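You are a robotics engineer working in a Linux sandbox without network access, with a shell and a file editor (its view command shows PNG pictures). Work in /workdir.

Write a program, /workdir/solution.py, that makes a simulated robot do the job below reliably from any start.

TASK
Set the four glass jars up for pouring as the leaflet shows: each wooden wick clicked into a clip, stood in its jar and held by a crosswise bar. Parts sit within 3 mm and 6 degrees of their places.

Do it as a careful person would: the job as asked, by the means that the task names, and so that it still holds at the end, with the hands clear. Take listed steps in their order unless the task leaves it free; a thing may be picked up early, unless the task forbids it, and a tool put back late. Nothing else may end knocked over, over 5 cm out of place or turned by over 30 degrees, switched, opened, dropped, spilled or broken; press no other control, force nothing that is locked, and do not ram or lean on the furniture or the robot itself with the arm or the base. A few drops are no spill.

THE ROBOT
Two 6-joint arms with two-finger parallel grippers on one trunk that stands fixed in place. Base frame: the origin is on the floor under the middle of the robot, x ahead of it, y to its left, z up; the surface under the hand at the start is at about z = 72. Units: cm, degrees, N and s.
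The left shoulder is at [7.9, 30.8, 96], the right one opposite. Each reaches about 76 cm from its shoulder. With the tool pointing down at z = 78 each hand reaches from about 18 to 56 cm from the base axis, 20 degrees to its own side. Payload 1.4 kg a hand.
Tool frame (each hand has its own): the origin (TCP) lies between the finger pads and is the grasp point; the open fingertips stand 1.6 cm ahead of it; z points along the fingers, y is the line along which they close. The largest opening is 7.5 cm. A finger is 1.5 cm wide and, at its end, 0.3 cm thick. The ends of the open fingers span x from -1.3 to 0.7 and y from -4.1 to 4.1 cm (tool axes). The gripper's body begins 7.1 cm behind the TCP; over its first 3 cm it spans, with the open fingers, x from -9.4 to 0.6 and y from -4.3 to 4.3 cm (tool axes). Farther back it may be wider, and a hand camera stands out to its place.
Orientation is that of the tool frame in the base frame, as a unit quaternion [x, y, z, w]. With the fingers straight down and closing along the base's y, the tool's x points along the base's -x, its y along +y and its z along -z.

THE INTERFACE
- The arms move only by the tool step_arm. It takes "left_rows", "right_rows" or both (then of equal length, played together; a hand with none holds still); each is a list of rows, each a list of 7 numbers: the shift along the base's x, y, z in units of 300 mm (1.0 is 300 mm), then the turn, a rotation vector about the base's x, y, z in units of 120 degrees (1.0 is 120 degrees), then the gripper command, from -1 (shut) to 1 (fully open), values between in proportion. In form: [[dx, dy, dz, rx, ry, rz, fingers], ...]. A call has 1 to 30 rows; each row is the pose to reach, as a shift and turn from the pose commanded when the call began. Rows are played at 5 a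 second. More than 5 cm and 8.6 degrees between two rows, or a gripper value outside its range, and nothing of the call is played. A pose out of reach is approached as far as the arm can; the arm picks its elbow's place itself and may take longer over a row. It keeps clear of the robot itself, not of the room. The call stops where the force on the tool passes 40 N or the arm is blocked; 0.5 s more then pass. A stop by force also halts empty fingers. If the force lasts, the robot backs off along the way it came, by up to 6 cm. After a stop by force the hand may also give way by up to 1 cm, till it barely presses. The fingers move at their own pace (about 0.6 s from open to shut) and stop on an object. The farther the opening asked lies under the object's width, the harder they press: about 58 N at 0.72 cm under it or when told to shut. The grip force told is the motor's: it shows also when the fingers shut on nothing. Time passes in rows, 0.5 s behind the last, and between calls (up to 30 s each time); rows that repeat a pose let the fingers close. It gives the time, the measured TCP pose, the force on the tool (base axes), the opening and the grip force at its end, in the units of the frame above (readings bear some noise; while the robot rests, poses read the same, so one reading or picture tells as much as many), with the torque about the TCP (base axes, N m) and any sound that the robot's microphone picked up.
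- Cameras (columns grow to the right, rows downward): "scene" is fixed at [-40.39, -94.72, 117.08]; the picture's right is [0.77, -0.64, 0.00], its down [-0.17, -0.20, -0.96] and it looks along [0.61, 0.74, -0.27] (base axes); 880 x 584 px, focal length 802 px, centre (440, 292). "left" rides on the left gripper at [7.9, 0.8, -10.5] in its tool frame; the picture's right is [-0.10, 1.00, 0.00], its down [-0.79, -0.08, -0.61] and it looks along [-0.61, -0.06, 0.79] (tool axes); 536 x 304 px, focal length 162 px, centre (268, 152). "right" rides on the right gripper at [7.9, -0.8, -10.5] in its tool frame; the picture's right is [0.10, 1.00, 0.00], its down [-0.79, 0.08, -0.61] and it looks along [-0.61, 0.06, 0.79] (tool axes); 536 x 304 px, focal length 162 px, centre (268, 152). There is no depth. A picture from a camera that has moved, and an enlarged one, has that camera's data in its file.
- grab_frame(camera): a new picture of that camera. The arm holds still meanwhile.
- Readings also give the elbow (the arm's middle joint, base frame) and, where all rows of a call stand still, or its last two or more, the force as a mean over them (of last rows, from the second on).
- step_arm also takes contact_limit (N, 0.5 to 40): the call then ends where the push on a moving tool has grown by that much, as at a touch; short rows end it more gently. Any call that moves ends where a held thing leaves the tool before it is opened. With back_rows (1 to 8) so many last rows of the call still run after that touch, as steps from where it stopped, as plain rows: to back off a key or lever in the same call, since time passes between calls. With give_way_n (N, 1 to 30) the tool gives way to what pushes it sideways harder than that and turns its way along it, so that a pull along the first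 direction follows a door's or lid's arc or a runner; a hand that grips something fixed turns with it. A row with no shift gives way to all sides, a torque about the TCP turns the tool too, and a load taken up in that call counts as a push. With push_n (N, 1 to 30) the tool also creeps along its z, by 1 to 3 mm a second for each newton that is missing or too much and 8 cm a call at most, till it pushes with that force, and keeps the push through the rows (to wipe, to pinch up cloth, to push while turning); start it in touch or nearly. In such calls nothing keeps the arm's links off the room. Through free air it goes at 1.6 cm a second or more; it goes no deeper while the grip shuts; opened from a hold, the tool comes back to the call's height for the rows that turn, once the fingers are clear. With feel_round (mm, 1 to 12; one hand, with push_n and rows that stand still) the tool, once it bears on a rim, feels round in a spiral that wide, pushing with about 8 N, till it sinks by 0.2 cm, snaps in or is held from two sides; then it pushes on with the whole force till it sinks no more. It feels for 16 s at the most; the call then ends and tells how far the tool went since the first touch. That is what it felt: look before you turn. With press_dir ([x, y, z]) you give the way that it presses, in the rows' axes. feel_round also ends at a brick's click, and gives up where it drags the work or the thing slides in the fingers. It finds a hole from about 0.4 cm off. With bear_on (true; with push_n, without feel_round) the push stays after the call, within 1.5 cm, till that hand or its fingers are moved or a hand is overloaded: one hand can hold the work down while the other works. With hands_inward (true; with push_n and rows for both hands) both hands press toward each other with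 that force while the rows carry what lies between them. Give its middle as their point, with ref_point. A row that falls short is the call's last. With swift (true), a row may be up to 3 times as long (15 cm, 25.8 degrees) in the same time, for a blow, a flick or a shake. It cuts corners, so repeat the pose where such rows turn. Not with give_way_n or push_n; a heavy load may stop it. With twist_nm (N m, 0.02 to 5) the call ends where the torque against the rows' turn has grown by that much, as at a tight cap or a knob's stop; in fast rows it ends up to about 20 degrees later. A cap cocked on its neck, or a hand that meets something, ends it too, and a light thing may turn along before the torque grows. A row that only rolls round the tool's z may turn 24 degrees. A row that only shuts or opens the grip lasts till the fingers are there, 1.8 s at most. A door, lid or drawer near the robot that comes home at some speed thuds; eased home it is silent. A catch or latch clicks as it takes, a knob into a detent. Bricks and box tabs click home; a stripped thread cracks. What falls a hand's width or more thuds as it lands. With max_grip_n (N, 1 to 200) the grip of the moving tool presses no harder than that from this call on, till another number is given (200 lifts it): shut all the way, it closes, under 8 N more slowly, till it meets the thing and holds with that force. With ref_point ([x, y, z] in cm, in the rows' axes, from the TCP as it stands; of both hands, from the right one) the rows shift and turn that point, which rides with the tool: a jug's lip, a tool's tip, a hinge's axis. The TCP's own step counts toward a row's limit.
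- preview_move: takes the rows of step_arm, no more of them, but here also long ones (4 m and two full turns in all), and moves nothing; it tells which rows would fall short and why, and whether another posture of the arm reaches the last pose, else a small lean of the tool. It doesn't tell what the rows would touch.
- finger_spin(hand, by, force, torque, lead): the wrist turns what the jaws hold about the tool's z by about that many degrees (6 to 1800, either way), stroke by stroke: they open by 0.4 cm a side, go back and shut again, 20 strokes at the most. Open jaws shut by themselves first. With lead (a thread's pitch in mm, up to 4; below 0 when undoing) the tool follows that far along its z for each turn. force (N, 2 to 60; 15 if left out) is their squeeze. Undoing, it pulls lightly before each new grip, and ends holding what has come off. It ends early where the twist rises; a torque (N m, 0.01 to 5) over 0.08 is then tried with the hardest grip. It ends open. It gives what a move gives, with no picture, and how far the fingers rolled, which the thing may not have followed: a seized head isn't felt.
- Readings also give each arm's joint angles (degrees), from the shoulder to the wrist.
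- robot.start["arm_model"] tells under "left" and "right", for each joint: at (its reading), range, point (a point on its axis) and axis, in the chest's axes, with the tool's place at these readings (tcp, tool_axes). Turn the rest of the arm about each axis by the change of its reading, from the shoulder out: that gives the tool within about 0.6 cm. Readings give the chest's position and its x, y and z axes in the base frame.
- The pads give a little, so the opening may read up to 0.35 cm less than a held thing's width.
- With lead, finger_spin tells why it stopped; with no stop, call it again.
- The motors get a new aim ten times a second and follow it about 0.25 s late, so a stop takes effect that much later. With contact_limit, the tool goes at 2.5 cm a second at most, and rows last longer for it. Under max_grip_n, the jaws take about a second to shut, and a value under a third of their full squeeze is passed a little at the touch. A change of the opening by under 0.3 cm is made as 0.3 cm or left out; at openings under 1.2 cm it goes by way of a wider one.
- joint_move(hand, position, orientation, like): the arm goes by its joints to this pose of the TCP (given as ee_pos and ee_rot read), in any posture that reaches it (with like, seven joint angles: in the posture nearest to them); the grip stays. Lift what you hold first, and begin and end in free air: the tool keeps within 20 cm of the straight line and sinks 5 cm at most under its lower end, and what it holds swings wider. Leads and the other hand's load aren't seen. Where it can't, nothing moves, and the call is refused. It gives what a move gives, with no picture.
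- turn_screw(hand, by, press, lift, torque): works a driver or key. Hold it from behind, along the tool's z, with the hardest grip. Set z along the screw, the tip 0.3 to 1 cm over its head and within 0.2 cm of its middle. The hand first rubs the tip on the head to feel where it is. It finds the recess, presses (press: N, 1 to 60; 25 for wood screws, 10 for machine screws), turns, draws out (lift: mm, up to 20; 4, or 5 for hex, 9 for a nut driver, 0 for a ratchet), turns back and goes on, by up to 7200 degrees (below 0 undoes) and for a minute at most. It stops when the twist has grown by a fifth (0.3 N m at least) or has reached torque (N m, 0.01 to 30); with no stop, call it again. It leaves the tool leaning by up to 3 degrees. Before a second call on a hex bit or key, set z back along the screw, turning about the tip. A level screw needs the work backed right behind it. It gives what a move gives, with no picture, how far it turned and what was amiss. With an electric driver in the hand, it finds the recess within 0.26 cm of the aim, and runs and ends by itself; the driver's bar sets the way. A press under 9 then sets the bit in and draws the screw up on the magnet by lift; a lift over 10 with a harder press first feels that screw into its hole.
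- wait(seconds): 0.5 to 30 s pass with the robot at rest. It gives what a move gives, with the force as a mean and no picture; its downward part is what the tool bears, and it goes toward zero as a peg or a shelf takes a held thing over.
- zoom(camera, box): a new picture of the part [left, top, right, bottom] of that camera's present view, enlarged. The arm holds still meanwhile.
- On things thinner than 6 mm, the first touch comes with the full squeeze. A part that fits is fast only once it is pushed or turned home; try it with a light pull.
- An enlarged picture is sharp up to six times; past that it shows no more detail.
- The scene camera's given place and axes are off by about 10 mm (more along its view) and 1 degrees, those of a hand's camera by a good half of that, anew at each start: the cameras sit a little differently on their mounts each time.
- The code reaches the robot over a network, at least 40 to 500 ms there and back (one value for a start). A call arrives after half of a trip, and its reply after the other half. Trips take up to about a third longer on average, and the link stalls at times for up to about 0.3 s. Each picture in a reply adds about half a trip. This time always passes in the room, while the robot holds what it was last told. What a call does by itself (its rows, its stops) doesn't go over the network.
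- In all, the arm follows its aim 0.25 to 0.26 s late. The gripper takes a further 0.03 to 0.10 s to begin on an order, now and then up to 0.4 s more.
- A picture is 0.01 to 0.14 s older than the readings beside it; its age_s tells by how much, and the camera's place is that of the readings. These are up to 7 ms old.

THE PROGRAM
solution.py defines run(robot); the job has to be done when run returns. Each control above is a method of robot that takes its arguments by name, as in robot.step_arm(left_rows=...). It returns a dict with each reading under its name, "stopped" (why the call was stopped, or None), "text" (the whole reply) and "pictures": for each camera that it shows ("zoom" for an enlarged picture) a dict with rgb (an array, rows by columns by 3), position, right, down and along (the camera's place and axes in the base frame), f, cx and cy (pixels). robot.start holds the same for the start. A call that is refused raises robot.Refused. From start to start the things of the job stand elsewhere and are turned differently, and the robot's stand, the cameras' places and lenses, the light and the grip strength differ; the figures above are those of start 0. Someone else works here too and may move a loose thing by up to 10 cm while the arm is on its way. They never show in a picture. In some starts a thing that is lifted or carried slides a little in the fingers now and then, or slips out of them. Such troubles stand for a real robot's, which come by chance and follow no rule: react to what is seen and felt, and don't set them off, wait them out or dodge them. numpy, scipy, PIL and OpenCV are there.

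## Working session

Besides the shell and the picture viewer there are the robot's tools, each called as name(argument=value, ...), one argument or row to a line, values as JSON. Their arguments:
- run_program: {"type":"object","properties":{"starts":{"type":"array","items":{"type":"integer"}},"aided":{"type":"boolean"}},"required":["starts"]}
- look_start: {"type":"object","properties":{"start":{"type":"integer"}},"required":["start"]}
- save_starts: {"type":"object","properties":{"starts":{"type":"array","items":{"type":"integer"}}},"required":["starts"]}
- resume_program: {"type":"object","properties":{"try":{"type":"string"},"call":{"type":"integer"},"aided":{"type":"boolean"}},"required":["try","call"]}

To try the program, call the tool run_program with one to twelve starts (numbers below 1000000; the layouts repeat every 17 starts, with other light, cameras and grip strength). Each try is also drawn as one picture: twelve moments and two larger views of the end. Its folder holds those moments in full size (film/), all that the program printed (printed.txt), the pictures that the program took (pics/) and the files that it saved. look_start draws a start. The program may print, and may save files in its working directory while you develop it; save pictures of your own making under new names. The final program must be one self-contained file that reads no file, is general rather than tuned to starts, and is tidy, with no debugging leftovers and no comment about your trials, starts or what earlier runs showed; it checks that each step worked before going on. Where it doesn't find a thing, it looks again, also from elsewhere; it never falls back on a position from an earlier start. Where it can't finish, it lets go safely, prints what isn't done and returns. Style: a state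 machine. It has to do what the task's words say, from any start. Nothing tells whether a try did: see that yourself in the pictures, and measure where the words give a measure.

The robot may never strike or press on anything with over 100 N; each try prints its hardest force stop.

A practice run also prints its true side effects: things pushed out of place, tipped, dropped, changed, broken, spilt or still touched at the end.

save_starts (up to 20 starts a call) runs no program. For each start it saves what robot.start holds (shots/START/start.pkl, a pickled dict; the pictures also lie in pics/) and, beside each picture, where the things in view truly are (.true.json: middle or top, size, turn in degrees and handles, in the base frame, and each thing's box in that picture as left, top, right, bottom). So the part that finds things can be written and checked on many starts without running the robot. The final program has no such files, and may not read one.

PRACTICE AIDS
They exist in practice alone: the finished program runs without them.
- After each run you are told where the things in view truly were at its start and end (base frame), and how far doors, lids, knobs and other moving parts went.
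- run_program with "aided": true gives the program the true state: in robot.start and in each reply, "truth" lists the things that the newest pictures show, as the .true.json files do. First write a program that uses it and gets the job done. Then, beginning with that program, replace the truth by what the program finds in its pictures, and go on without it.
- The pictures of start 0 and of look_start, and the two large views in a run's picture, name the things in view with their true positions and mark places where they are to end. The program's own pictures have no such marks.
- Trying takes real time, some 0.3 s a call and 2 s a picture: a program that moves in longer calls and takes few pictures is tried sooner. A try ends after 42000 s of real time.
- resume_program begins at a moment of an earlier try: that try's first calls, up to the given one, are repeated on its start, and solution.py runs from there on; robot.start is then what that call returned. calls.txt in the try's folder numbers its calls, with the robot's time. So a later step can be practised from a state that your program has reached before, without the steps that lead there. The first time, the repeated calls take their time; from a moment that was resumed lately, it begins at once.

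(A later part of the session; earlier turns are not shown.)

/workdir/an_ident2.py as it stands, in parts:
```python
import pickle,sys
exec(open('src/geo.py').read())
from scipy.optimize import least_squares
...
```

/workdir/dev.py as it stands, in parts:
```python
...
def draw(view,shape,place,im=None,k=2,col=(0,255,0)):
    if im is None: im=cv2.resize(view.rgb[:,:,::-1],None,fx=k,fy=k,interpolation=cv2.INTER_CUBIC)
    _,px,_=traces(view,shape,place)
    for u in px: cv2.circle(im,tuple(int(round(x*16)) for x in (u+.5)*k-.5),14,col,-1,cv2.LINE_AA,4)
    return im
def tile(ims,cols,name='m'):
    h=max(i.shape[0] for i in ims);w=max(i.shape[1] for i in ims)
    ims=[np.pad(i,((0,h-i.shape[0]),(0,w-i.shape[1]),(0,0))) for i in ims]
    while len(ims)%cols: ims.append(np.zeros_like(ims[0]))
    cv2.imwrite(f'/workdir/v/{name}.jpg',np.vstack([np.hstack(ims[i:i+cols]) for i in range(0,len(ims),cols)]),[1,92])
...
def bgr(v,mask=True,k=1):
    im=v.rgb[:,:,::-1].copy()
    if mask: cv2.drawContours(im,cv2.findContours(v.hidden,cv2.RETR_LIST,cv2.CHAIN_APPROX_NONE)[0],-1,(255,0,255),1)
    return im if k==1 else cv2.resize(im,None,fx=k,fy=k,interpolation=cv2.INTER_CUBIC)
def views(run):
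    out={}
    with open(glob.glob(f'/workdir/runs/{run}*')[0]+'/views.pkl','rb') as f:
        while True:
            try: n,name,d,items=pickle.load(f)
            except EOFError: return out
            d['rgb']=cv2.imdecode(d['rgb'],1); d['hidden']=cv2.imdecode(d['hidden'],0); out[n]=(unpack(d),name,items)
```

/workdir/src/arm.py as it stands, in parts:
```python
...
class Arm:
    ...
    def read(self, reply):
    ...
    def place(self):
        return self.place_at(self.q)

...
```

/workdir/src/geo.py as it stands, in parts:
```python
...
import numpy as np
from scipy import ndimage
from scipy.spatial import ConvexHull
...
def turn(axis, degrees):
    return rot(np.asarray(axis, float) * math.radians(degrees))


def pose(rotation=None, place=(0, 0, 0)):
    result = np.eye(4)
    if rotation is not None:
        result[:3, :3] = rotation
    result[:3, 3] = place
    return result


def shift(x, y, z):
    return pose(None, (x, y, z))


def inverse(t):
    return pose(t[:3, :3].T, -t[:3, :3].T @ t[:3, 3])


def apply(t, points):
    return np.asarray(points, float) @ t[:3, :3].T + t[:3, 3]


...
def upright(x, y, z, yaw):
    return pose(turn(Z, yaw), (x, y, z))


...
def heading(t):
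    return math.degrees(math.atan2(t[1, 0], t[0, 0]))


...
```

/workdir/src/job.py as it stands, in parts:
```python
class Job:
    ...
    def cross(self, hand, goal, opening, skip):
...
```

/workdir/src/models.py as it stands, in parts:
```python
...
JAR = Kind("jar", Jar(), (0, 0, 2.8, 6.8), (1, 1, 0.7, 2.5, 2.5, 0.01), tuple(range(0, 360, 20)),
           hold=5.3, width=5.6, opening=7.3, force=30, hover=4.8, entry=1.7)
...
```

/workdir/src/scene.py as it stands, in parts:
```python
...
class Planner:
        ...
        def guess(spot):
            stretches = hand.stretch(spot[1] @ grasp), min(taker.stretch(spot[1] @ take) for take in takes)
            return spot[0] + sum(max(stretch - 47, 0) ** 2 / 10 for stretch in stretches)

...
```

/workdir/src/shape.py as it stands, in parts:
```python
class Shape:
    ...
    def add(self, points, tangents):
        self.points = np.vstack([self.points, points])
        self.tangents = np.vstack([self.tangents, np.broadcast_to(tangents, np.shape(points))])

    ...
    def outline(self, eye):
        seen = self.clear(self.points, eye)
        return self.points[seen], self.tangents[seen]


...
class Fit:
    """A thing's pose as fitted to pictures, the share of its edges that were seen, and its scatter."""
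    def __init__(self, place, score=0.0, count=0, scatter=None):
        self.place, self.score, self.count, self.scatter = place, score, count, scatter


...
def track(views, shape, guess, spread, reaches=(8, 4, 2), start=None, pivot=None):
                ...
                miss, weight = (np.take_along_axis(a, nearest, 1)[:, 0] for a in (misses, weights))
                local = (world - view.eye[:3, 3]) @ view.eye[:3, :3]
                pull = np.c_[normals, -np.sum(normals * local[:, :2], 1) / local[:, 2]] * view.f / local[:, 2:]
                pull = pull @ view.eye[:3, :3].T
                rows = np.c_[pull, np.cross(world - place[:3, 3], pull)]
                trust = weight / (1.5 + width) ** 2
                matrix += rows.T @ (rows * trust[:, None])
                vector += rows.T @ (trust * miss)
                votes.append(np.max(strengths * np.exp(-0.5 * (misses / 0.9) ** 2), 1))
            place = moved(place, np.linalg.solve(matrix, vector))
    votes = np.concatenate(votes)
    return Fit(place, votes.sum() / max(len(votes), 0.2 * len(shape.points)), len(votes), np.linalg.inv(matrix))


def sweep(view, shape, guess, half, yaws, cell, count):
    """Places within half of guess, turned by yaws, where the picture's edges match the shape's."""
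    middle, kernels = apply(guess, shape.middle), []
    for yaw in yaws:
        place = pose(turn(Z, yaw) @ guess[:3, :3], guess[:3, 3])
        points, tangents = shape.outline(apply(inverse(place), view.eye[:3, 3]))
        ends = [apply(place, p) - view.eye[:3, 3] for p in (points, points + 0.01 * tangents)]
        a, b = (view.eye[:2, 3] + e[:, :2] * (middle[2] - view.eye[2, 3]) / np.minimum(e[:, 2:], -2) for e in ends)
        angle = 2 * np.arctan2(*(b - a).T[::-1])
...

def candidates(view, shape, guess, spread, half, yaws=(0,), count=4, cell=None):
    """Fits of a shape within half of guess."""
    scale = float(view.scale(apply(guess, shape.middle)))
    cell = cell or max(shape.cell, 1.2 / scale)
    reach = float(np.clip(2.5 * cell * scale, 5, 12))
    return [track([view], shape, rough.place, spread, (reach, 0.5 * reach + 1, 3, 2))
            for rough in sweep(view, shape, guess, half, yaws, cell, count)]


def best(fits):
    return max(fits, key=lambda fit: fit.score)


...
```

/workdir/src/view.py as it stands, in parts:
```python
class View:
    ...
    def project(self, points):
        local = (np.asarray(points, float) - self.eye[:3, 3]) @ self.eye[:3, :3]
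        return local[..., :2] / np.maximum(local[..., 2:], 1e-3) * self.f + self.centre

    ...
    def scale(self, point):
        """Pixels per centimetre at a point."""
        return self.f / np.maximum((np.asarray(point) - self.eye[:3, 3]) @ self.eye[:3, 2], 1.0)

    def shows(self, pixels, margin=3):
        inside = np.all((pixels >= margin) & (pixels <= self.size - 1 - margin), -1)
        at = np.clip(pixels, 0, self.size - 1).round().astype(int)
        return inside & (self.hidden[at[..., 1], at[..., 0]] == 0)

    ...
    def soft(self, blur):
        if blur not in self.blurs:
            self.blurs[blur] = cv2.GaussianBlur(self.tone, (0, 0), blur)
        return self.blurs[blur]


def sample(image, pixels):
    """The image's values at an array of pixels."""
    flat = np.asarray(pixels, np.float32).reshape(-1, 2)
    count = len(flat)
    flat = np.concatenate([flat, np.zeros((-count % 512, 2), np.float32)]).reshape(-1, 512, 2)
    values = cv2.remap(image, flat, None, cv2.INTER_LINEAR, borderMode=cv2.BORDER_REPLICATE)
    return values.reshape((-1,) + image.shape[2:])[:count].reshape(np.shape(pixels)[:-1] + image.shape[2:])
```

run_program(
  starts=[0,12,7,3],
)

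```text
start 0: the program ran to its end; ended at 605 s after 515 calls; force stops 0; side effects: none; picture: runs/021_start0/film.png
truly, at the start (base frame, cm): pouring jig middle [44.3, 13.1, 73.4], turned -95.0 degrees; glass jar middle [36.9, 48.6, 75.8], turned -90.0 degrees; wick clip middle [43.0, -11.4, 73.4], turned 0.0 degrees; centring bar middle [27.7, -6.7, 72.8], turned 89.0 degrees; glass jar middle [36.9, 39.4, 75.8], turned -90.0 degrees; wick clip middle [43.0, -16.8, 73.4], turned 0.0 degrees; centring bar middle [34.7, -16.8, 73.6], turned 0.0 degrees; glass jar middle [46.1, 39.4, 75.8], turned -90.0 degrees; wick clip middle [43.0, -22.2, 73.4], turned 0.0 degrees; centring bar middle [34.7, -22.2, 73.6], turned 0.0 degrees; glass jar middle [46.1, 48.6, 75.8], turned -90.0 degrees; wick clip middle [43.0, -27.6, 73.4], turned 0.0 degrees; centring bar middle [35.4, -29.8, 73.6], turned 36.0 degrees; wooden wick middle [49.0, -11.3, 77.5], turned 0.0 degrees; wooden wick middle [49.0, -16.9, 77.5], turned 0.0 degrees; wooden wick middle [49.0, -22.1, 77.5], turned 0.0 degrees
truly, at the end (base frame, cm): pouring jig middle [44.3, 13.1, 73.4], turned -95.0 degrees; glass jar middle [45.3, 25.4, 76.4], turned -175.0 degrees; wick clip middle [45.5, 25.3, 74.2], turned -5.0 degrees; centring bar middle [45.3, 25.4, 79.9], turned 175.0 degrees; glass jar middle [44.7, 17.1, 76.4], turned -156.0 degrees; wick clip middle [44.6, 17.2, 74.1], turned -5.0 degrees; centring bar middle [34.7, -16.8, 73.6], turned 0.0 degrees; glass jar middle [43.2, 0.9, 76.4], turned -135.0 degrees; wick clip middle [43.9, 9.0, 74.1], turned -6.0 degrees; centring bar middle [34.7, -22.2, 73.6], turned 0.0 degrees; glass jar middle [43.9, 9.0, 76.4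], turned -134.0 degrees; wick clip middle [43.1, 0.8, 74.1], turned -5.0 degrees; centring bar middle [35.4, -29.8, 73.6], turned 36.0 degrees; wooden wick middle [45.5, 25.3, 78.4], turned -5.0 degrees; wooden wick middle [44.6, 17.2, 78.4], turned -5.0 degrees; wooden wick middle [43.9, 9.0, 78.4], turned -5.0 degrees
the bar does not sit right
finished

start 12: the program ran to its end; ended at 83 s after 63 calls; force stops 0; side effects: none; picture: runs/021_start12/film.png
truly, at the start (base frame, cm): pouring jig middle [40.2, 26.2, 73.4], turned 74.0 degrees; glass jar middle [36.9, 63.6, 75.8], turned -90.0 degrees; wick clip middle [43.0, 3.6, 73.4], turned 0.0 degrees; centring bar middle [27.9, 5.8, 72.8], turned 86.0 degrees; glass jar middle [36.9, 54.4, 75.8], turned -90.0 degrees; wick clip middle [43.0, -1.8, 73.4], turned 0.0 degrees; centring bar middle [34.7, -1.8, 73.6], turned 0.0 degrees; glass jar middle [46.1, 54.4, 75.8], turned -90.0 degrees; wick clip middle [45.4, -5.1, 73.4], turned 95.0 degrees; centring bar middle [34.7, -7.2, 73.6], turned 0.0 degrees; glass jar middle [46.1, 63.6, 75.8], turned -90.0 degrees; wick clip middle [46.3, -19.5, 72.6], turned -172.0 degrees; centring bar middle [39.3, -14.3, 73.2], turned -108.0 degrees; wooden wick middle [49.0, 3.7, 77.5], turned 0.0 degrees; wooden wick middle [49.0, -1.9, 77.5], turned 0.0 degrees; wooden wick middle [49.0, -7.1, 77.5], turned 0.0 degrees
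truly, at the end (base frame, cm): pouring jig middle [40.2, 26.2, 73.4], turned 74.0 degrees; glass jar middle [36.9, 63.6, 75.8], turned -90.0 degrees; wick clip middle [43.0, 3.6, 73.4], turned 0.0 degrees; centring bar middle [27.9, 5.8, 72.8], turned 86.0 degrees; glass jar middle [36.9, 54.4, 75.8], turned -90.0 degrees; wick clip middle [43.0, -1.8, 73.4], turned 0.0 degrees; centring bar middle [34.7, -1.8, 73.6], turned 0.0 degrees; glass jar middle [36.8, 14.4, 76.4], turned -150.0 degrees; wick clip middle [45.4, -5.1, 73.4], turned 95.0 degrees; centring bar middle [34.7, -7.2, 73.6], turned 0.0 degrees; glass jar middle [46.1, 63.6, 75.8], turned -90.0 degrees; wick clip middle [46.3, -19.5, 72.6], turned -172.0 degrees; centring bar middle [39.3, -14.3, 73.2], turned -108.0 degrees; wooden wick middle [49.0, 3.7, 77.5], turned 0.0 degrees; wooden wick middle [49.0, -1.9, 77.5], turned 0.0 degrees; wooden wick middle [49.0, -7.1, 77.5], turned 0.0 degrees
a jar is not where it was
finished

start 7: the program ran to its end; ended at 75 s after 62 calls; force stops 0; side effects: none; picture: runs/021_start7/film.png
truly, at the start (base frame, cm): pouring jig middle [49.4, 11.1, 73.4], turned -90.0 degrees; glass jar middle [41.9, 48.6, 75.8], turned -90.0 degrees; wick clip middle [48.0, -11.4, 73.4], turned 0.0 degrees; centring bar middle [39.1, -9.4, 73.2], turned -86.0 degrees; glass jar middle [43.3, 41.1, 75.8], turned 106.0 degrees; wick clip middle [48.0, -16.8, 73.4], turned 0.0 degrees; centring bar middle [39.7, -16.8, 73.6], turned 0.0 degrees; glass jar middle [51.1, 39.4, 75.8], turned -90.0 degrees; wick clip middle [48.0, -22.2, 73.4], turned 0.0 degrees; centring bar middle [36.8, -24.0, 73.2], turned -5.0 degrees; glass jar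 middle [51.1, 48.6, 75.8], turned -90.0 degrees; wick clip middle [49.7, -32.3, 72.6], turned -81.0 degrees; centring bar middle [34.9, -31.3, 73.2], turned -145.0 degrees; wooden wick middle [54.0, -11.3, 77.5], turned 0.0 degrees; wooden wick middle [54.0, -16.9, 77.5], turned 0.0 degrees; wooden wick middle [54.0, -22.1, 77.5], turned 0.0 degrees
truly, at the end (base frame, cm): pouring jig middle [49.4, 11.1, 73.4], turned -90.0 degrees; glass jar middle [41.9, 48.6, 75.8], turned -90.0 degrees; wick clip middle [48.0, -11.4, 73.4], turned 0.0 degrees; centring bar middle [39.1, -9.4, 73.2], turned -86.0 degrees; glass jar middle [43.3, 41.1, 75.8], turned 106.0 degrees; wick clip middle [48.0, -16.8, 73.4], turned 0.0 degrees; centring bar middle [39.7, -16.8, 73.6], turned 0.0 degrees; glass jar middle [49.4, -1.1, 76.4], turned -131.0 degrees; wick clip middle [48.0, -22.2, 73.4], turned 0.0 degrees; centring bar middle [36.8, -24.0, 73.2], turned -5.0 degrees; glass jar middle [50.5, 45.0, 75.8], turned -89.0 degrees; wick clip middle [49.7, -32.3, 72.6], turned -81.0 degrees; centring bar middle [34.9, -31.3, 73.2], turned -145.0 degrees; wooden wick middle [54.0, -11.3, 77.5], turned 0.0 degrees; wooden wick middle [54.0, -16.9, 77.5], turned 0.0 degrees; wooden wick middle [54.0, -22.1, 77.5], turned 0.0 degrees
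the left arm stopped: stopped in row 9 (left hand): the held thing left the tool; the commanded pose is now the measured one
finished

start 3: the program ran to its end; ended at 58 s after 54 calls; force stops 0; side effects: none; picture: runs/021_start3/film.png
truly, at the start (base frame, cm): pouring jig middle [36.9, 12.2, 73.4], turned -91.0 degrees; glass jar middle [31.9, 48.6, 75.8], turned -90.0 degrees; wick clip middle [40.1, -12.9, 73.4], turned -111.0 degrees; centring bar middle [29.7, -11.4, 73.6], turned 0.0 degrees; glass jar middle [31.9, 39.4, 75.8], turned -90.0 degrees; wick clip middle [38.0, -16.8, 73.4], turned 0.0 degrees; centring bar middle [29.7, -16.8, 73.6], turned 0.0 degrees; glass jar middle [40.9, 40.6, 75.8], turned -78.0 degrees; wick clip middle [39.8, -24.5, 73.4], turned 72.0 degrees; centring bar middle [29.7, -22.2, 73.6], turned 0.0 degrees; glass jar middle [41.1, 48.6, 75.8], turned -90.0 degrees; wick clip middle [36.1, -32.6, 72.6], turned 124.0 degrees; centring bar middle [26.8, -29.2, 73.2], turned -15.0 degrees; wooden wick middle [44.0, -11.3, 77.5], turned 0.0 degrees; wooden wick middle [44.0, -16.9, 77.5], turned 0.0 degrees; wooden wick middle [44.0, -22.1, 77.5], turned 0.0 degrees
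truly, at the end (base frame, cm): pouring jig middle [36.9, 12.2, 73.4], turned -91.0 degrees; glass jar middle [31.9, 48.6, 75.8], turned -90.0 degrees; wick clip middle [40.1, -12.9, 73.4], turned -111.0 degrees; centring bar middle [29.7, -11.4, 73.6], turned 0.0 degrees; glass jar middle [31.9, 39.4, 75.8], turned -90.0 degrees; wick clip middle [38.0, -16.8, 73.4], turned 0.0 degrees; centring bar middle [29.7, -16.8, 73.6], turned 0.0 degrees; glass jar middle [36.6, 0.0, 76.4], turned 179.0 degrees; wick clip middle [39.8, -24.5, 73.4], turned 72.0 degrees; centring bar middle [29.7, -22.2, 73.6], turned 0.0 degrees; glass jar middle [41.1, 48.6, 75.8], turned -90.0 degrees; wick clip middle [36.1, -32.6, 72.6], turned 124.0 degrees; centring bar middle [26.8, -29.2, 73.2], turned -15.0 degrees; wooden wick middle [44.0, -11.3, 77.5], turned 0.0 degrees; wooden wick middle [44.0, -16.9, 77.5], turned 0.0 degrees; wooden wick middle [44.0, -22.1, 77.5], turned 0.0 degrees
a jar is not where it was
finished
```

```bash
cd /workdir
for s in 12 3 7; do echo "--- $s"; grep -n "scan\|chosen\|TROUBLE\|find jar\|REPLY" runs/021_start$s/dbg.txt | cut -c1-300; done; echo; tail -22 runs/021_start7/dbg.txt | cut -c1-200
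```

```text
--- 12
13:[9 c18] scan bar [(0.73, [39.3, -14.6, 71.8, 1.5, -2.1, 67.8]), (0.77, [28.0, 5.9, 71.8, -0.9, 0.0, 84.8]), (0.64, [34.4, -1.5, 72.4, 11.1, -0.7, -1.3]), (0.7, [34.3, -7.4, 72.7, -7.9, -2.6, -1.0])]
14:[10 c18] scan clip [(0.76, [43.1, 3.4, 72.8, 0.1, -0.0, -1.9]), (0.72, [45.9, -19.8, 72.0, -0.0, -0.0, 6.5]), (0.78, [43.0, -2.0, 72.8, 0.1, -0.0, -1.5]), (0.79, [45.3, -5.4, 72.8, 0.0, -0.1, 93.1])]
23:[17 c26] scan jar [(0.81, [47.8, 63.6, 72.2, 0.1, -0.4, -0.0]), (0.83, [47.6, 54.4, 72.3, -0.0, -0.3, 0.0])]
25:[18 c26] chosen 3 left jar 1.76 [47.62 54.36 72.27 -0.02 -0.32  0.  ] lean 12.0
29:[19 c28] find jar 0.81 132 [-0.1   0.31  0.08  0.18  0.06 -0.  ] at [47.52 54.67 72.35  0.16 -0.27 -0.  ]
31:[20 c30] find jar 0.82 133 [-0.08  0.1   0.05 -0.04  0.08  0.  ] at [47.4  54.74 72.45 -0.04  0.08 -0.  ]
33:[21 c32] find jar 0.81 133 [-0.06  0.13  0.03  0.22 -0.38  0.  ] at [47.34 54.86 72.47  0.17 -0.3  -0.  ]
36:[22 c34] find jar 0.81 133 [ 0.01  0.05  0.03  0.08 -0.03  0.  ] at [47.35 54.91 72.5   0.25 -0.33 -0.  ]
69:[32 c59] find jar 0.84 80 [-0.07  0.07 -0.09 -0.09  0.04 -0.  ] at [ 37.36  14.55  73.     0.1    0.47 -56.86]
72:[32 c59] chosen 2 left jar 2.22 [47.83 63.62 72.25  0.14 -0.39 -0.  ] lean 20.0
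76:[33 c61] find jar 0.54 132 [-0.64  1.92  0.21  2.07 -1.39 -0.  ] at [47.18 65.55 72.46  2.2  -1.78 -0.04]
78:[34 c63] find jar 0.5 134 [-0.02 -0.07  0.14 -0.33 -0.2   0.  ] at [46.84 65.08 72.54 -0.33 -0.2  -0.01]
79:[34 c63] TROUBLE a jar is not where it was
--- 3
13:[9 c18] scan bar [(0.72, [25.9, -28.9, 72.5, -1.0, -4.3, 163.2]), (0.67, [19.4, -1.6, 73.6, -0.2, -6.3, 88.4]), (0.78, [29.3, -10.6, 72.5, 16.3, 0.5, -1.5]), (0.82, [29.2, -16.3, 72.8, 8.5, 0.5, -1.5]), (0.76, [29.1, -22.2, 72.7, -9.5, -2.1, -1.2])]
14:[10 c18] scan clip [(0.73, [37.5, -16.8, 72.8, 0.1, 0.0, -1.4]), (0.75, [35.1, -32.6, 72.0, -0.0, 0.0, 122.5]), (0.75, [39.7, -12.9, 72.8, 0.0, 0.0, 67.1]), (0.77, [39.0, -24.5, 72.8, 0.0, 0.0, 70.7])]
23:[17 c26] scan jar [(0.64, [33.3, 49.0, 71.6, 1.5, -0.8, -0.0]), (0.55, [42.4, 48.6, 71.4, -0.5, 0.7, -0.0]), (0.58, [33.0, 39.6, 71.0, 1.0, -0.6, -0.0]), (0.78, [42.1, 40.6, 72.3, 0.0, -0.5, -0.0])]
25:[18 c26] chosen 3 left jar 1.67 [42.07 40.6  72.29  0.04 -0.52 -0.  ] lean 20.0
29:[19 c28] find jar 0.8 134 [-0.09  0.26  0.39  0.98 -0.18 -0.  ] at [41.99 40.86 72.67  1.02 -0.69 -0.01]
31:[20 c30] find jar 0.8 134 [-0.04  0.02  0.06  0.02  0.16  0.  ] at [41.83 40.7  72.46  0.02  0.16 -0.  ]
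33:[21 c32] find jar 0.79 134 [ 0.02  0.03  0.05 -0.37  0.25 -0.  ] at [41.85 40.72 72.51 -0.34  0.41 -0.01]
60:[30 c52] find jar 0.8 79 [-0.11  0.1   0.01  0.03  1.14 -0.  ] at [  36.43    0.14   73.05    0.65    0.76 -103.02]
63:[30 c52] chosen 2 left jar 1.68 [42.42 48.61 71.41 -0.45  0.71 -0.  ] lean 20.0
67:[31 c54] find jar 0.45 128 [-0.9   2.47  0.46  0.6  -1.34  0.  ] at [41.52 51.08 71.88  0.14 -0.64 -0.  ]
68:[31 c54] TROUBLE a jar is not where it was
--- 7
13:[9 c18] scan bar [(0.75, [36.4, -23.6, 72.4, -1.3, -5.5, 173.3]), (0.68, [34.2, -31.0, 72.2, -0.8, -2.7, 30.8]), (0.54, [37.8, -16.4, 72.3, 3.1, -2.7, -1.8]), (0.81, [39.2, -9.1, 72.1, -5.5, -1.3, 92.9])]
14:[10 c18] scan clip [(0.68, [48.0, -11.4, 72.8, 0.1, -0.0, -1.3]), (0.67, [47.6, -22.2, 72.8, 0.0, -0.0, -1.5]), (0.73, [49.0, -32.3, 72.0, -0.0, -0.1, 97.5]), (0.7, [47.8, -16.8, 72.8, 0.1, -0.0, -1.8])]
23:[17 c26] scan jar [(0.69, [43.8, 49.0, 71.8, 1.7, -1.8, -0.0]), (0.84, [52.9, 48.6, 72.3, 0.1, -0.7, -0.0]), (0.8, [52.7, 39.4, 72.3, -0.0, -0.5, 0.0])]
25:[18 c26] chosen 3 left jar 1.87 [52.67 39.37 72.26 -0.04 -0.55  0.  ] lean 28.0
29:[19 c28] find jar 0.78 134 [ 0.01  0.21  0.4   0.59 -0.46 -0.  ] at [52.67 39.57 72.67  0.55 -1.01 -0.01]
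31:[20 c30] find jar 0.68 133 [-0.01  0.04  0.07  0.19  0.56 -0.  ] at [52.48 39.52 72.47  0.19  0.56 -0.  ]
60:[29 c52] find jar 0.76 78 [-0.05  0.06 -0.04 -0.09  0.05  0.  ] at [ 49.65  -1.02  73.07   0.03   0.17 -41.54]
63:[29 c52] chosen 2 left jar 1.68 [52.94 48.63 72.26  0.11 -0.66 -0.  ] lean 20.0
67:[30 c54] find jar 0.81 135 [-1.36  1.42 -0.04  0.1   0.83 -0.  ] at [51.58 50.05 72.23  0.21  0.17 -0.  ]
69:[31 c56] find jar 0.81 134 [-0.04  0.01 -0.01 -0.04 -0.07  0.  ] at [51.58 50.02 72.39 -0.04 -0.07 -0.  ]
71:[32 c58] find jar 0.75 134 [-0.    0.15  0.01  0.05  0.54 -0.  ] at [51.57 50.17 72.4   0.02  0.48 -0.  ]
80:[33 c62] REPLY step_arm stopped in row 9 (left hand): the held thing left the tool; the commanded pose is now the measured one ['stopped in row 9 (left hand): the held thing left the tool; the commanded pose is now the measured one'] ["left joints allow a turn about the tool's z of"]
81:[33 c62] TROUBLE the left arm stopped: stopped in row 9 (left hand): the held thing left the tool; the commanded pose is now the measured one

[29 c52] == choose 56.2
[29 c52] chosen 2 left jar 1.68 [52.94 48.63 72.26  0.11 -0.66 -0.  ] lean 20.0
[29 c52] == fetch 56.2
[29 c52] travel left [ 52.88  48.62  82.36   0.1  -20.22  -0.04] height 82.36 q [-22.  44.  79.  34.  83. -20.]
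[29 c53]   miss [ 0.09 -0.07 -0.44 -0.19  0.1   0.1 ] [-1.  1. -1.  1. -1. -1.] [0.33 0.07 0.3 ] [1.5 0.6 0.1]
[30 c54] find jar 0.81 135 [-1.36  1.42 -0.04  0.1   0.83 -0.  ] at [51.58 50.05 72.23  0.21  0.17 -0.  ]
[30 c55]   miss [ 0.1   0.    0.64 -0.26 -0.07  0.01] [-1. -1.  1.  1. -1. -1.] [-0.19 -0.2  -0.3 ] [ 1.4  1.5 -1.2]
[31 c56] find jar 0.81 134 [-0.04  0.01 -0.01 -0.04 -0.07  0.  ] at [51.58 50.02 72.39 -0.04 -0.07 -0.  ]
[31 c57]   miss [ 0.02 -0.02 -0.4   0.27  0.05  0.09] [-1.  1.  1. -1.  0.  0.] [0.13 0.05 0.19] [1.8 1.1 0.1]
[32 c58] find jar 0.75 134 [-0.    0.15  0.01  0.05  0.54 -0.  ] at [51.57 50.17 72.4   0.02  0.48 -0.  ]
[32 c58] steer 0.12 [ 0.08 -0.09]
[32 c58] grasp error [ 0.08 -0.09  0.17  0.02 -0.67  0.08]
[32 c60]   miss [ 0.1   0.46  0.28 -0.02 -0.01  0.04] [ 0. -1. -1.  1.  0.  0.] [-0.22 -0.2  -0.51] [ 4.3  2.8 -1.9]
[33 c61] load jar 0.83 97 [ 0.01 -0.    0.01 -0.01 -0.12  0.  ] in hand [ 0.18 -0.    0.11  0.01  0.54 -0.  ] width 5.45
[33 c61] == deliver 70.8
[33 c61] seating 0.0
[33 c61] == install 70.8
[33 c61] travel left [ 49.99   7.08  81.69 -13.33 -15.05 -41.56] height 81.38 q [ 28.  44.  80.  32.  86. -12.]
[33 c62] REPLY step_arm stopped in row 9 (left hand): the held thing left the tool; the commanded pose is now the measured one ['stopped in row 9 (left hand): the held thing left the tool; the command
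[33 c62] TROUBLE the left arm stopped: stopped in row 9 (left hand): the held thing left the tool; the commanded pose is now the measured one
[33 c62] == recover 74.6
[33 c62] == finish 74.6
```

```bash
cd /workdir && D=runs/021_start0; grep "RESULT\|chosen\|slit\|pressed\|landed\|relaying\|seating" $D/dbg.txt | cut -c1-170; tail -42 $D/dbg.txt | cut -c1-200
```

```text
[18 c26] chosen 3 left jar 1.56 [45.11 39.3  72.36  0.02 -0.33 -0.  ] lean 20.0
[21 c33] seating 0.0
[30 c55] RESULT jar 3 [-0.07  0.06  0.02] 0.51 0
[30 c55] chosen 2 left jar 1.6 [45.08 48.54 72.37  0.09 -0.36 -0.  ] lean 20.0
[33 c62] seating 0.01
[41 c80] RESULT jar 2 [-0.07 -0.03  0.02] 0.78 0
[41 c80] chosen 1 left jar 1.39 [35.98 39.2  71.4  -1.15  0.69 -0.01] lean 12.0
[45 c89] seating 0.0
[53 c106] RESULT jar 1 [ 0.15 -0.05 -0.07] 0.86 0
[53 c106] chosen 0 left jar 1.1 [35.84 48.52 72.32  0.13 -0.26 -0.  ] lean 12.0
[57 c117] seating 0.0
[65 c134] RESULT jar 0 [-0.08  0.02 -0.02] 0.59 0
[65 c134] chosen 0 right wick 5.74 [ 48.08 -11.58  72.8    0.     0.     0.11] lean 20.0
[80 c167] slit [-0.   -0.02  0.21]
[80 c167] slit grounded [ 0.   -0.02  0.2 ]
[80 c170] pressed 16 True [-3.  -2.2 19.4] [ 0.02  0.38 -0.08 -0.09  0.02 -0.03]
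[81 c174] seating inf
[81 c174] relaying 0.16
[86 c182] landed [-0.27 -0.23 -0.04 -0.64  0.69  0.22] grounded [-0.29 -0.22] [-2.6 -3.   2.8]
[87 c186] chosen 0 left clipped wick 1.56 [ 35.8  -11.37  72.8    0.13  -0.09 -29.91] lean 20.0
[93 c199] seating 0.0
[101 c214] landed [ 0.12 -0.13  0.1   0.34 -0.84 -0.15] grounded [ 0.19 -0.15] [-6.8 -0.3  3.5]
[105 c224] landed [ 0.09 -0.04  0.03  0.1   0.03 -0.36] grounded [ 0.11 -0.04] [-8.4  1.3  3.9]
[107 c229] RESULT clipped wick 0 [ 0.17 -0.05  0.  ] 0.08 0.09
[107 c229] chosen 1 right wick 5.9 [ 48.09 -16.98  72.8    0.     0.     0.11] lean 20.0
[121 c257] slit [ 0.01 -0.02  0.16]
[121 c257] slit grounded [-0.02 -0.02  0.2 ]
[121 c259] pressed 12 True [-2.7 -0.5 16.5] [ 0.02  0.32 -0.06 -0.08  0.09  0.01]
[122 c263] seating inf
[122 c263] relaying 0.16
[127 c271] landed [-0.33 -0.1  -0.02 -0.49  0.86  0.2 ] grounded [-0.34 -0.09] [-2.1 -2.2  2.9]
[128 c275] chosen 1 left clipped wick 1.23 [ 35.77 -11.33  72.8    0.12  -0.06 -30.03] lean 20.0
[133 c286] seating 0.0
[140 c298] landed [ 0.14 -0.02  0.13  0.05 -0.32  0.22] grounded [ 0.22 -0.04] [-4.6  2.3  3.9]
[144 c306] landed [-0.03  0.    0.03  0.11 -0.01 -0.21] grounded [-0.01 -0.  ] [-4.8  1.2  3.6]
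[146 c311] RESULT clipped wick 1 [ 0.02 -0.01  0.  ] 0.27 0.06
[146 c311] chosen 2 right wick 5.29 [ 48.1  -22.38  72.8    0.     0.     0.11] lean 28.0
[161 c340] slit [-0.44 -0.02  0.12]
[161 c340] slit grounded [-0.5  -0.03  0.2 ]
[166 c354] slit [ 0.21 -0.02  0.31]
[166 c354] slit grounded [ 0.29 -0.02  0.2 ]
[171 c368] slit [ 0.04 -0.01  0.21]
[171 c368] slit grounded [ 0.05 -0.01  0.2 ]
[171 c371] pressed 16 True [-1.9 -1.2 16.8] [-0.01  0.38  0.18 -0.7  -0.1   0.04]
[172 c375] seating 1.39
[181 c397] landed [ 0.06  0.06  0.11 -0.1  -0.34 -0.06] grounded [0.14 0.06] [-2.5 -2.5  2.9]
[185 c404] landed [-0.16 -0.06  0.02 -0.31  0.    0.04] grounded [-0.14 -0.06] [-0.9 -3.3  3. ]
[190 c413] landed [-0.03 -0.01  0.01 -0.09  0.23 -0.07] grounded [-0.02 -0.01] [-2.5 -1.9  3.6]
[192 c418] RESULT clipped wick 2 [-0.   -0.01  0.  ] 0.16 -0.41
[192 c418] chosen 3 right wick 3.37 [ 48.11 -27.78  72.8    0.     0.     0.11] lean 20.0
[207 c446] slit [ 0.01 -0.    0.25]
[207 c446] slit grounded [0.04 0.   0.2 ]
[207 c449] pressed 16 True [-3.9  0.4 19. ] [ 0.07  0.4  -0.1  -0.09  0.11  0.02]
[208 c453] seating 0.05
[215 c465] landed [ 0.06  0.02  0.14 -0.3  -0.17 -0.07] grounded [0.15 0.02] [-0.3 -1.1  3.9]
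[219 c474] landed [-0.09 -0.03  0.03  0.01  0.3  -0.16] grounded [-0.07 -0.03] [-3.1 -2.4  3.2]
[221 c479] RESULT clipped wick 3 [-0.05 -0.03  0.  ] 0.16 -0.51
[221 c479] chosen 0 left bar 1.48 [26.68 -6.92 72.18 -0.6   0.4  89.47] lean 20.0
[227 c492] seating 0.0
[236 c510] landed [-0.05  0.05 -0.03  0.41  0.17  0.16] grounded [-0.08  0.05] [-5.5  0.   3.4]
[238 c515] RESULT bar 0 [-0.22  0.06  0.18] 1.31 -0.24
[225 c487] steer 0.26 [-0.05  0.25]
[225 c488]   trim [-0.05  0.25] [ 0.13 -0.55] [ 0.23  0.   -0.04 -0.17  0.02  0.  ] -1.54
[226 c489] find bar 0.72 167 [-0.13 -0.1   0.01 -0.04  0.03 -0.18] at [26.4  -7.09 72.07  0.54  0.33 89.61]
[226 c489] steer 0.18 [-0.01  0.18]
[226 c489] grasp error [-0.    0.17  0.05  0.76  0.27 -0.08]
[226 c491]   miss [ 0.01  0.2  -0.05 -0.03 -0.01 -0.09] [ 0. -1. -1.  1.  0.  0.] [-0.01  0.01 -0.12] [ 0.3  2.2 -0.7]
[227 c492] load bar 0.69 98 [ 0.    0.02  0.    0.06 -0.08  0.11] in hand [-0.16  0.    0.11 -0.11 -0.7  -0.08] width 2.13
[227 c492] == deliver 577.5
[227 c492] seating 0.0
[227 c492] == install 577.5
[227 c492] travel left [ 43.86  25.3   86.23  -1.72 -18.86  -4.95] height 87.12 q [  7.  23. 104.  34.  89.  -0.]
[227 c493]   miss [-0.19  0.4  -0.56  0.33 -0.03 -0.16] [-1.  1.  1. -1.  1.  1.] [ 0.14  0.12 -0.02] [ 1.2  0.  -0.5]
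[228 c494] anchor left jig 0.71 324 [ 0.12 -0.13  0.35 -0.88 -0.59 -0.38] sd [0.03 0.03 0.04 0.17 0.34 0.08]
[229 c495] load bar 0.76 99 [ 0.06 -0.01 -0.05  0.2  -0.49  0.13] in hand [-0.19 -0.01  0.17 -0.38 -1.17 -0.11] width 2.13
[229 c496]   miss [-0.1   0.09  0.21 -0.23  0.    0.02] [ 1.  1.  1. -1.  1.  1.] [-0.04  0.08 -0.14] [-3.   0.  -2.2]
[230 c497] anchor left jig 0.72 313 [ 0.   -0.01 -0.01  0.01  0.09  0.03] sd [0.03 0.03 0.03 0.17 0.36 0.09]
[230 c497] steer 0.25 [-0.22  0.13]
[230 c498]   trim [-0.22  0.13] [ 0.15 -0.51] [ 0.05 -0.02 -0.02 -0.25 -0.02  0.02] -1.64
[230 c499]   trim [-0.09  0.07] [ 0.   -0.22] [-0.02 -0.01  0.02  0.01  0.    0.04] -1.73
[230 c500]   trim [-0.11  0.08] [ 0.1  -0.25] [ 0.01  0.   -0.01 -0.31  0.01 -0.04] -1.71
[231 c501] anchor left jig 0.72 312 [ 0.    0.02 -0.    0.01  0.04  0.01] sd [0.03 0.03 0.03 0.17 0.36 0.09]
[231 c501] steer 0.1 [0.05 0.09]
[231 c502]   miss [-0.12  0.05 -0.05 -0.02  0.02  0.09] [ 1.  1.  1. -1.  0.  0.] [ 0.04  0.08 -0.01] [-0.6 -0.9 -0.4]
[232 c503] anchor left jig 0.72 289 [ 0.   -0.05 -0.01  0.01 -0.07 -0.08] sd [0.03 0.03 0.03 0.17 0.37 0.1 ]
[232 c503] steer 0.05 [0.04 0.03]
[232 c504]   miss [ 0.03  0.01  0.21 -0.15  0.01  0.07] [ 1.  1.  1. -1.  0.  0.] [-0.08 -0.01 -0.09] [ 0.5  0.7 -0.6]
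[233 c505] anchor left jig 0.72 284 [-0.01  0.05  0.01  0.02 -0.11  0.1 ] sd [0.03 0.02 0.03 0.16 0.39 0.1 ]
[233 c505] steer 0.24 [-0.24  0.06]
[233 c506]   trim [-0.24  0.06] [ 0.   -0.56] [ 0.06  0.   -0.03 -0.53  0.03  0.08] -1.72
[234 c507] anchor left jig 0.74 282 [ 0.01  0.03  0.    0.01 -0.06 -0.02] sd [0.03 0.02 0.02 0.16 0.36 0.1 ]
[234 c507] steer 0.03 [0.01 0.03]
[235 c509] anchor left jig 0.73 282 [ 0.04 -0.02  0.05  0.03 -0.04  0.04] sd [0.03 0.02 0.02 0.15 0.37 0.1 ]
[236 c510] load bar 0.73 99 [-0.03  0.02  0.03  0.37  0.09  0.02] in hand [-0.17  0.01  0.13 -0.73 -1.05 -0.01] width 2.13
[236 c510] landed [-0.05  0.05 -0.03  0.41  0.17  0.16] grounded [-0.08  0.05] [-5.5  0.   3.4]
[236 c513]   miss [-0.01 -0.26 -0.14  0.16 -0.04 -0.06] [ 0. -1. -1.  1.  0.  0.] [ 0.06 -0.01  0.22] [-0.4 -0.5 -1.3]
[236 c513] == inspect 604.4
[237 c514] anchor left jig 0.72 328 [-0.1  -0.   -0.04 -0.09 -0.21 -0.04] sd [0.03 0.03 0.03 0.16 0.34 0.09]
[238 c515] find bar 0.69 165 [-0.2   0.    0.1  -1.55  0.69 -0.47] at [ 44.1   25.33  79.31  -1.1    0.7  174.89]
[238 c515] RESULT bar 0 [-0.22  0.06  0.18] 1.31 -0.24
[238 c515] TROUBLE the bar does not sit right
[238 c515] == recover 604.4
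[238 c515] == finish 604.4
```

```bash
cd /workdir && python3 - <<'EOF'
s=open('src/shape.py').read()
a=s.index('def sweep('); b=s.index('def candidates(')
s=s[:a]+'''def edge_field(view, xs, ys, height, cell):
    """The directions (as doubled angles) of the picture's edges on a level grid."""
    grid = np.stack(np.broadcast_arrays(xs[None, :], ys[:, None], height), -1)
    pixels = view.project(grid)
    blur = float(np.clip(round(0.5 * cell * float(view.scale(grid.mean((0, 1)))), 1), 0.6, 4))
    flat = sample(view.soft(blur), pixels)
    gx, gy = (cv2.Sobel(flat, cv2.CV_32F, *order) / 8 for order in ((1, 0), (0, 1)))
    power = np.sum(gx * gx + gy * gy, 2)
    field = np.dstack([np.sum(gx * gx - gy * gy, 2), np.sum(2 * gx * gy, 2)]) / (power + 0.04 ** 2)[..., None]
    return cv2.GaussianBlur((field * view.shows(pixels, 2)[..., None]).astype(np.float32), (0, 0), 0.7)


def sweep(view, shape, guess, half, yaws, cell, count):
    """Places within half of guess, turned by yaws, where the picture's edges match the shape's.

    The shape is cut into level slices, and each is matched on its own plane.
    """
    eye, middle = view.eye[:3, 3], apply(guess, shape.middle)
    places = [pose(turn(Z, yaw) @ guess[:3, :3], guess[:3, 3]) for yaw in yaws]
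    outlines = [shape.outline(apply(inverse(place), eye)) for place in places]
    points = np.vstack([apply(place, outline[0]) for place, outline in zip(places, outlines)])
    tangents = np.vstack([outline[1] @ place[:3, :3].T for place, outline in zip(places, outlines)])
    owners = np.repeat(np.arange(len(places)), [len(outline[0]) for outline in outlines])
    span = np.ceil(np.broadcast_to(half, 2) / cell).astype(int)
    thickness = 2.5 * max(eye[2] - middle[2], 5) / span.max()
    slices = ((points[:, 2].max() - points[:, 2]) / thickness).astype(int)
    scores = np.zeros((len(places), 2 * span[1] + 1, 2 * span[0] + 1), np.float32)
    for part in (slices == index for index in np.unique(slices)):
        height = points[part, 2].mean()
        a, b = (eye[:2] + e[:, :2] * (height - eye[2]) / np.minimum(e[:, 2:], -2)
                for e in (points[part] - eye, points[part] + 0.01 * tangents[part] - eye))
        angles = 2 * np.arctan2(*(b - a).T[::-1])
        cells = np.round((a - middle[:2]) / cell).astype(int)
        low, high = cells.min(0), cells.max(0)
        kernels = np.zeros((len(places), *(high - low + 1)[::-1], 2), np.float32)
        np.add.at(kernels, (owners[part], *(cells - low).T[::-1]), -np.c_[np.cos(angles), np.sin(angles)])
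        xs, ys = (middle[i] + cell * np.arange(low[i] - span[i], high[i] + span[i] + 1) for i in (0, 1))
        field = edge_field(view, xs, ys, height, cell)
        scores += np.array([cv2.matchTemplate(field, kernel, cv2.TM_CCORR) for kernel in kernels])
    scores /= np.bincount(owners, minlength=len(places))[:, None, None] + 1
    peaks = np.argwhere(scores == ndimage.maximum_filter(scores, (3, 5, 5)))
    peaks = peaks[np.argsort(-scores[tuple(peaks.T)])[:count]]
    return [Fit(shift((i - span[0]) * cell, (j - span[1]) * cell, 0) @ places[k], scores[k, j, i]) for k, j, i in peaks]


'''+s[b:]
s=s.replace('''                votes.append(np.max(strengths * np.exp(-0.5 * (misses / 0.9) ** 2), 1))
''','''                votes.append(np.max(strengths * np.exp(-0.5 * (misses / 0.9) ** 2), 1))
''')
s=s.replace('''    return Fit(place, votes.sum() / max(len(votes), 0.2 * len(shape.points)), len(votes), np.linalg.inv(matrix))''',
'''    fit = Fit(place, votes.sum() / max(len(votes), 0.2 * len(shape.points)), len(votes), np.linalg.inv(matrix))
    normals = np.vstack([f[3] for f in found])
    fit.least = linalg.eigh(normals.T @ (normals * votes[:, None]), normals.T @ normals + 0.5 * np.eye(2))[0][0]
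    return fit''')
s=s.replace("self.place, self.score, self.count, self.scatter = place, score, count, scatter","self.place, self.score, self.count, self.scatter, self.least = place, score, count, scatter, 0.0")
open('src/shape.py','w').write(s)
s=open('src/geo.py').read().replace("from scipy import ndimage","from scipy import linalg, ndimage"); open('src/geo.py','w').write(s)
EOF
cat > t1.py <<'EOF'
from dev import *
import time
def pz(t): return np.r_[t[:3,3],np.degrees(np.cross(Z,t[:3,2])[:2]),heading(t)]
ims=[]
for run,n,g in (('021_start12',33,(47.83,63.62)),('021_start3',31,(42.42,48.61))):
    v=views(run)[n][0]
    for half in (2.5,4.5):
        t=time.time(); fs=candidates(v,JAR.shape,upright(*g,72.3,0),JAR.spread,half)
        print(run,half,time.time()-t,[(round(f.score,2),round(f.least,2),pz(f.place)[:3]) for f in fs])
    ims.append(draw(v,JAR.shape,best(fs).place,k=1))
for run,c in (('021_start12',(40,56)),('021_start3',(37,43)),('021_start7',(47,43)),('021_start0',(40,43))):
    V=views(run); v=V[17][0]
    t=time.time(); fs=[]
    for x in (-4.5,4.5):
      for y in (-4.5,4.5): fs+=candidates(v,JAR.shape,upright(c[0]+x,c[1]+y,72.2,0),JAR.spread,4.5,count=2)
    fs.sort(key=lambda f:-f.score)
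    print(run,time.time()-t,[(round(f.score,2),round(f.least,2),pz(f.place)[:3]) for f in fs])
    im=bgr(v,False)
    for f in fs[:4]: draw(v,JAR.shape,f.place,im,1)
    ims.append(im)
tile(ims,3)
EOF
python3 t1.py | sed 's/np.float64//g; s/array//g'
```

```text
021_start12 2.5 0.05351686477661133 [((0.82), (0.81), ([46.66, 65.27, 72.81])), ((0.21), (0.18), ([45.73, 62.98, 72.54])), ((0.17), (0.1), ([50.5 , 61.11, 72.01])), ((0.22), (0.15), ([49.71, 60.91, 72.18]))]
021_start12 4.5 0.06575131416320801 [((0.55), (0.49), ([47.18, 65.54, 72.46])), ((0.25), (0.22), ([51.85, 68.13, 72.39])), ((0.2), (0.13), ([51.99, 62.22, 71.97])), ((0.31), (0.27), ([50.83, 68.22, 72.72]))]
021_start3 2.5 0.0540618896484375 [((0.83), (0.82), ([41.16, 50.98, 72.23])), ((0.25), (0.24), ([40.63, 46.67, 72.24])), ((0.27), (0.24), ([40.77, 48.09, 72.28])), ((0.26), (0.22), ([44.87, 46.37, 72.24]))]
021_start3 4.5 0.060701847076416016 [((0.83), (0.82), ([41.16, 50.98, 72.23])), ((0.47), (0.36), ([41.29, 51.67, 72.48])), ((0.27), (0.26), ([40.63, 46.72, 72.16])), ((0.28), (0.24), ([40.78, 48.14, 72.25]))]
021_start12 0.11239790916442871 [((0.85), (0.83), ([38.57, 63.82, 72.21])), ((0.82), (0.79), ([38.39, 54.54, 72.19])), ((0.8), (0.77), ([47.68, 54.35, 72.17])), ((0.79), (0.75), ([47.89, 63.64, 72.14])), ((0.5), (0.35), ([38.92, 54.28, 72.87])), ((0.46), (0.39), ([39.73, 54.36, 72.74])), ((0.39), (0.29), ([39.63, 64.36, 72.26])), ((0.38), (0.33), ([39.84, 65.  , 72.58]))]
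021_start3 0.11927628517150879 [((0.79), (0.78), ([42.58, 48.69, 72.13])), ((0.79), (0.74), ([33.26, 48.96, 72.09])), ((0.77), (0.73), ([42.12, 40.6 , 72.25])), ((0.69), (0.65), ([32.97, 39.59, 72.11])), ((0.48), (0.43), ([43.41, 40.5 , 72.19])), ((0.41), (0.29), ([43.43, 49.4 , 72.16])), ((0.29), (0.27), ([30.52, 44.07, 72.18])), ((0.24), (0.22), ([31.58, 39.35, 72.3 ]))]
021_start7 0.1144413948059082 [((0.86), (0.82), ([43.7 , 48.9 , 72.16])), ((0.83), (0.81), ([52.99, 48.64, 72.2 ])), ((0.79), (0.78), ([52.71, 39.36, 72.22])), ((0.78), (0.74), ([44.89, 41.3 , 72.22])), ((0.47), (0.34), ([53.93, 49.3 , 72.05])), ((0.45), (0.33), ([53.74, 39.45, 72.31])), ((0.43), (0.33), ([44.1 , 49.66, 72.7 ])), ((0.26), (0.21), ([43.58, 42.71, 72.34]))]
021_start0 0.12178945541381836 [((0.86), (0.84), ([35.84, 48.53, 72.3 ])), ((0.85), (0.84), ([45.1 , 48.55, 72.33])), ((0.84), (0.82), ([35.87, 39.26, 72.25])), ((0.82), (0.81), ([45.14, 39.28, 72.28])), ((0.49), (0.44), ([36.68, 49.23, 72.31])), ((0.44), (0.3), ([46.17, 38.82, 72.15])), ((0.3), (0.29), ([43.41, 48.5 , 71.93])), ((0.27), (0.26), ([34.01, 39.27, 72.21]))]
```

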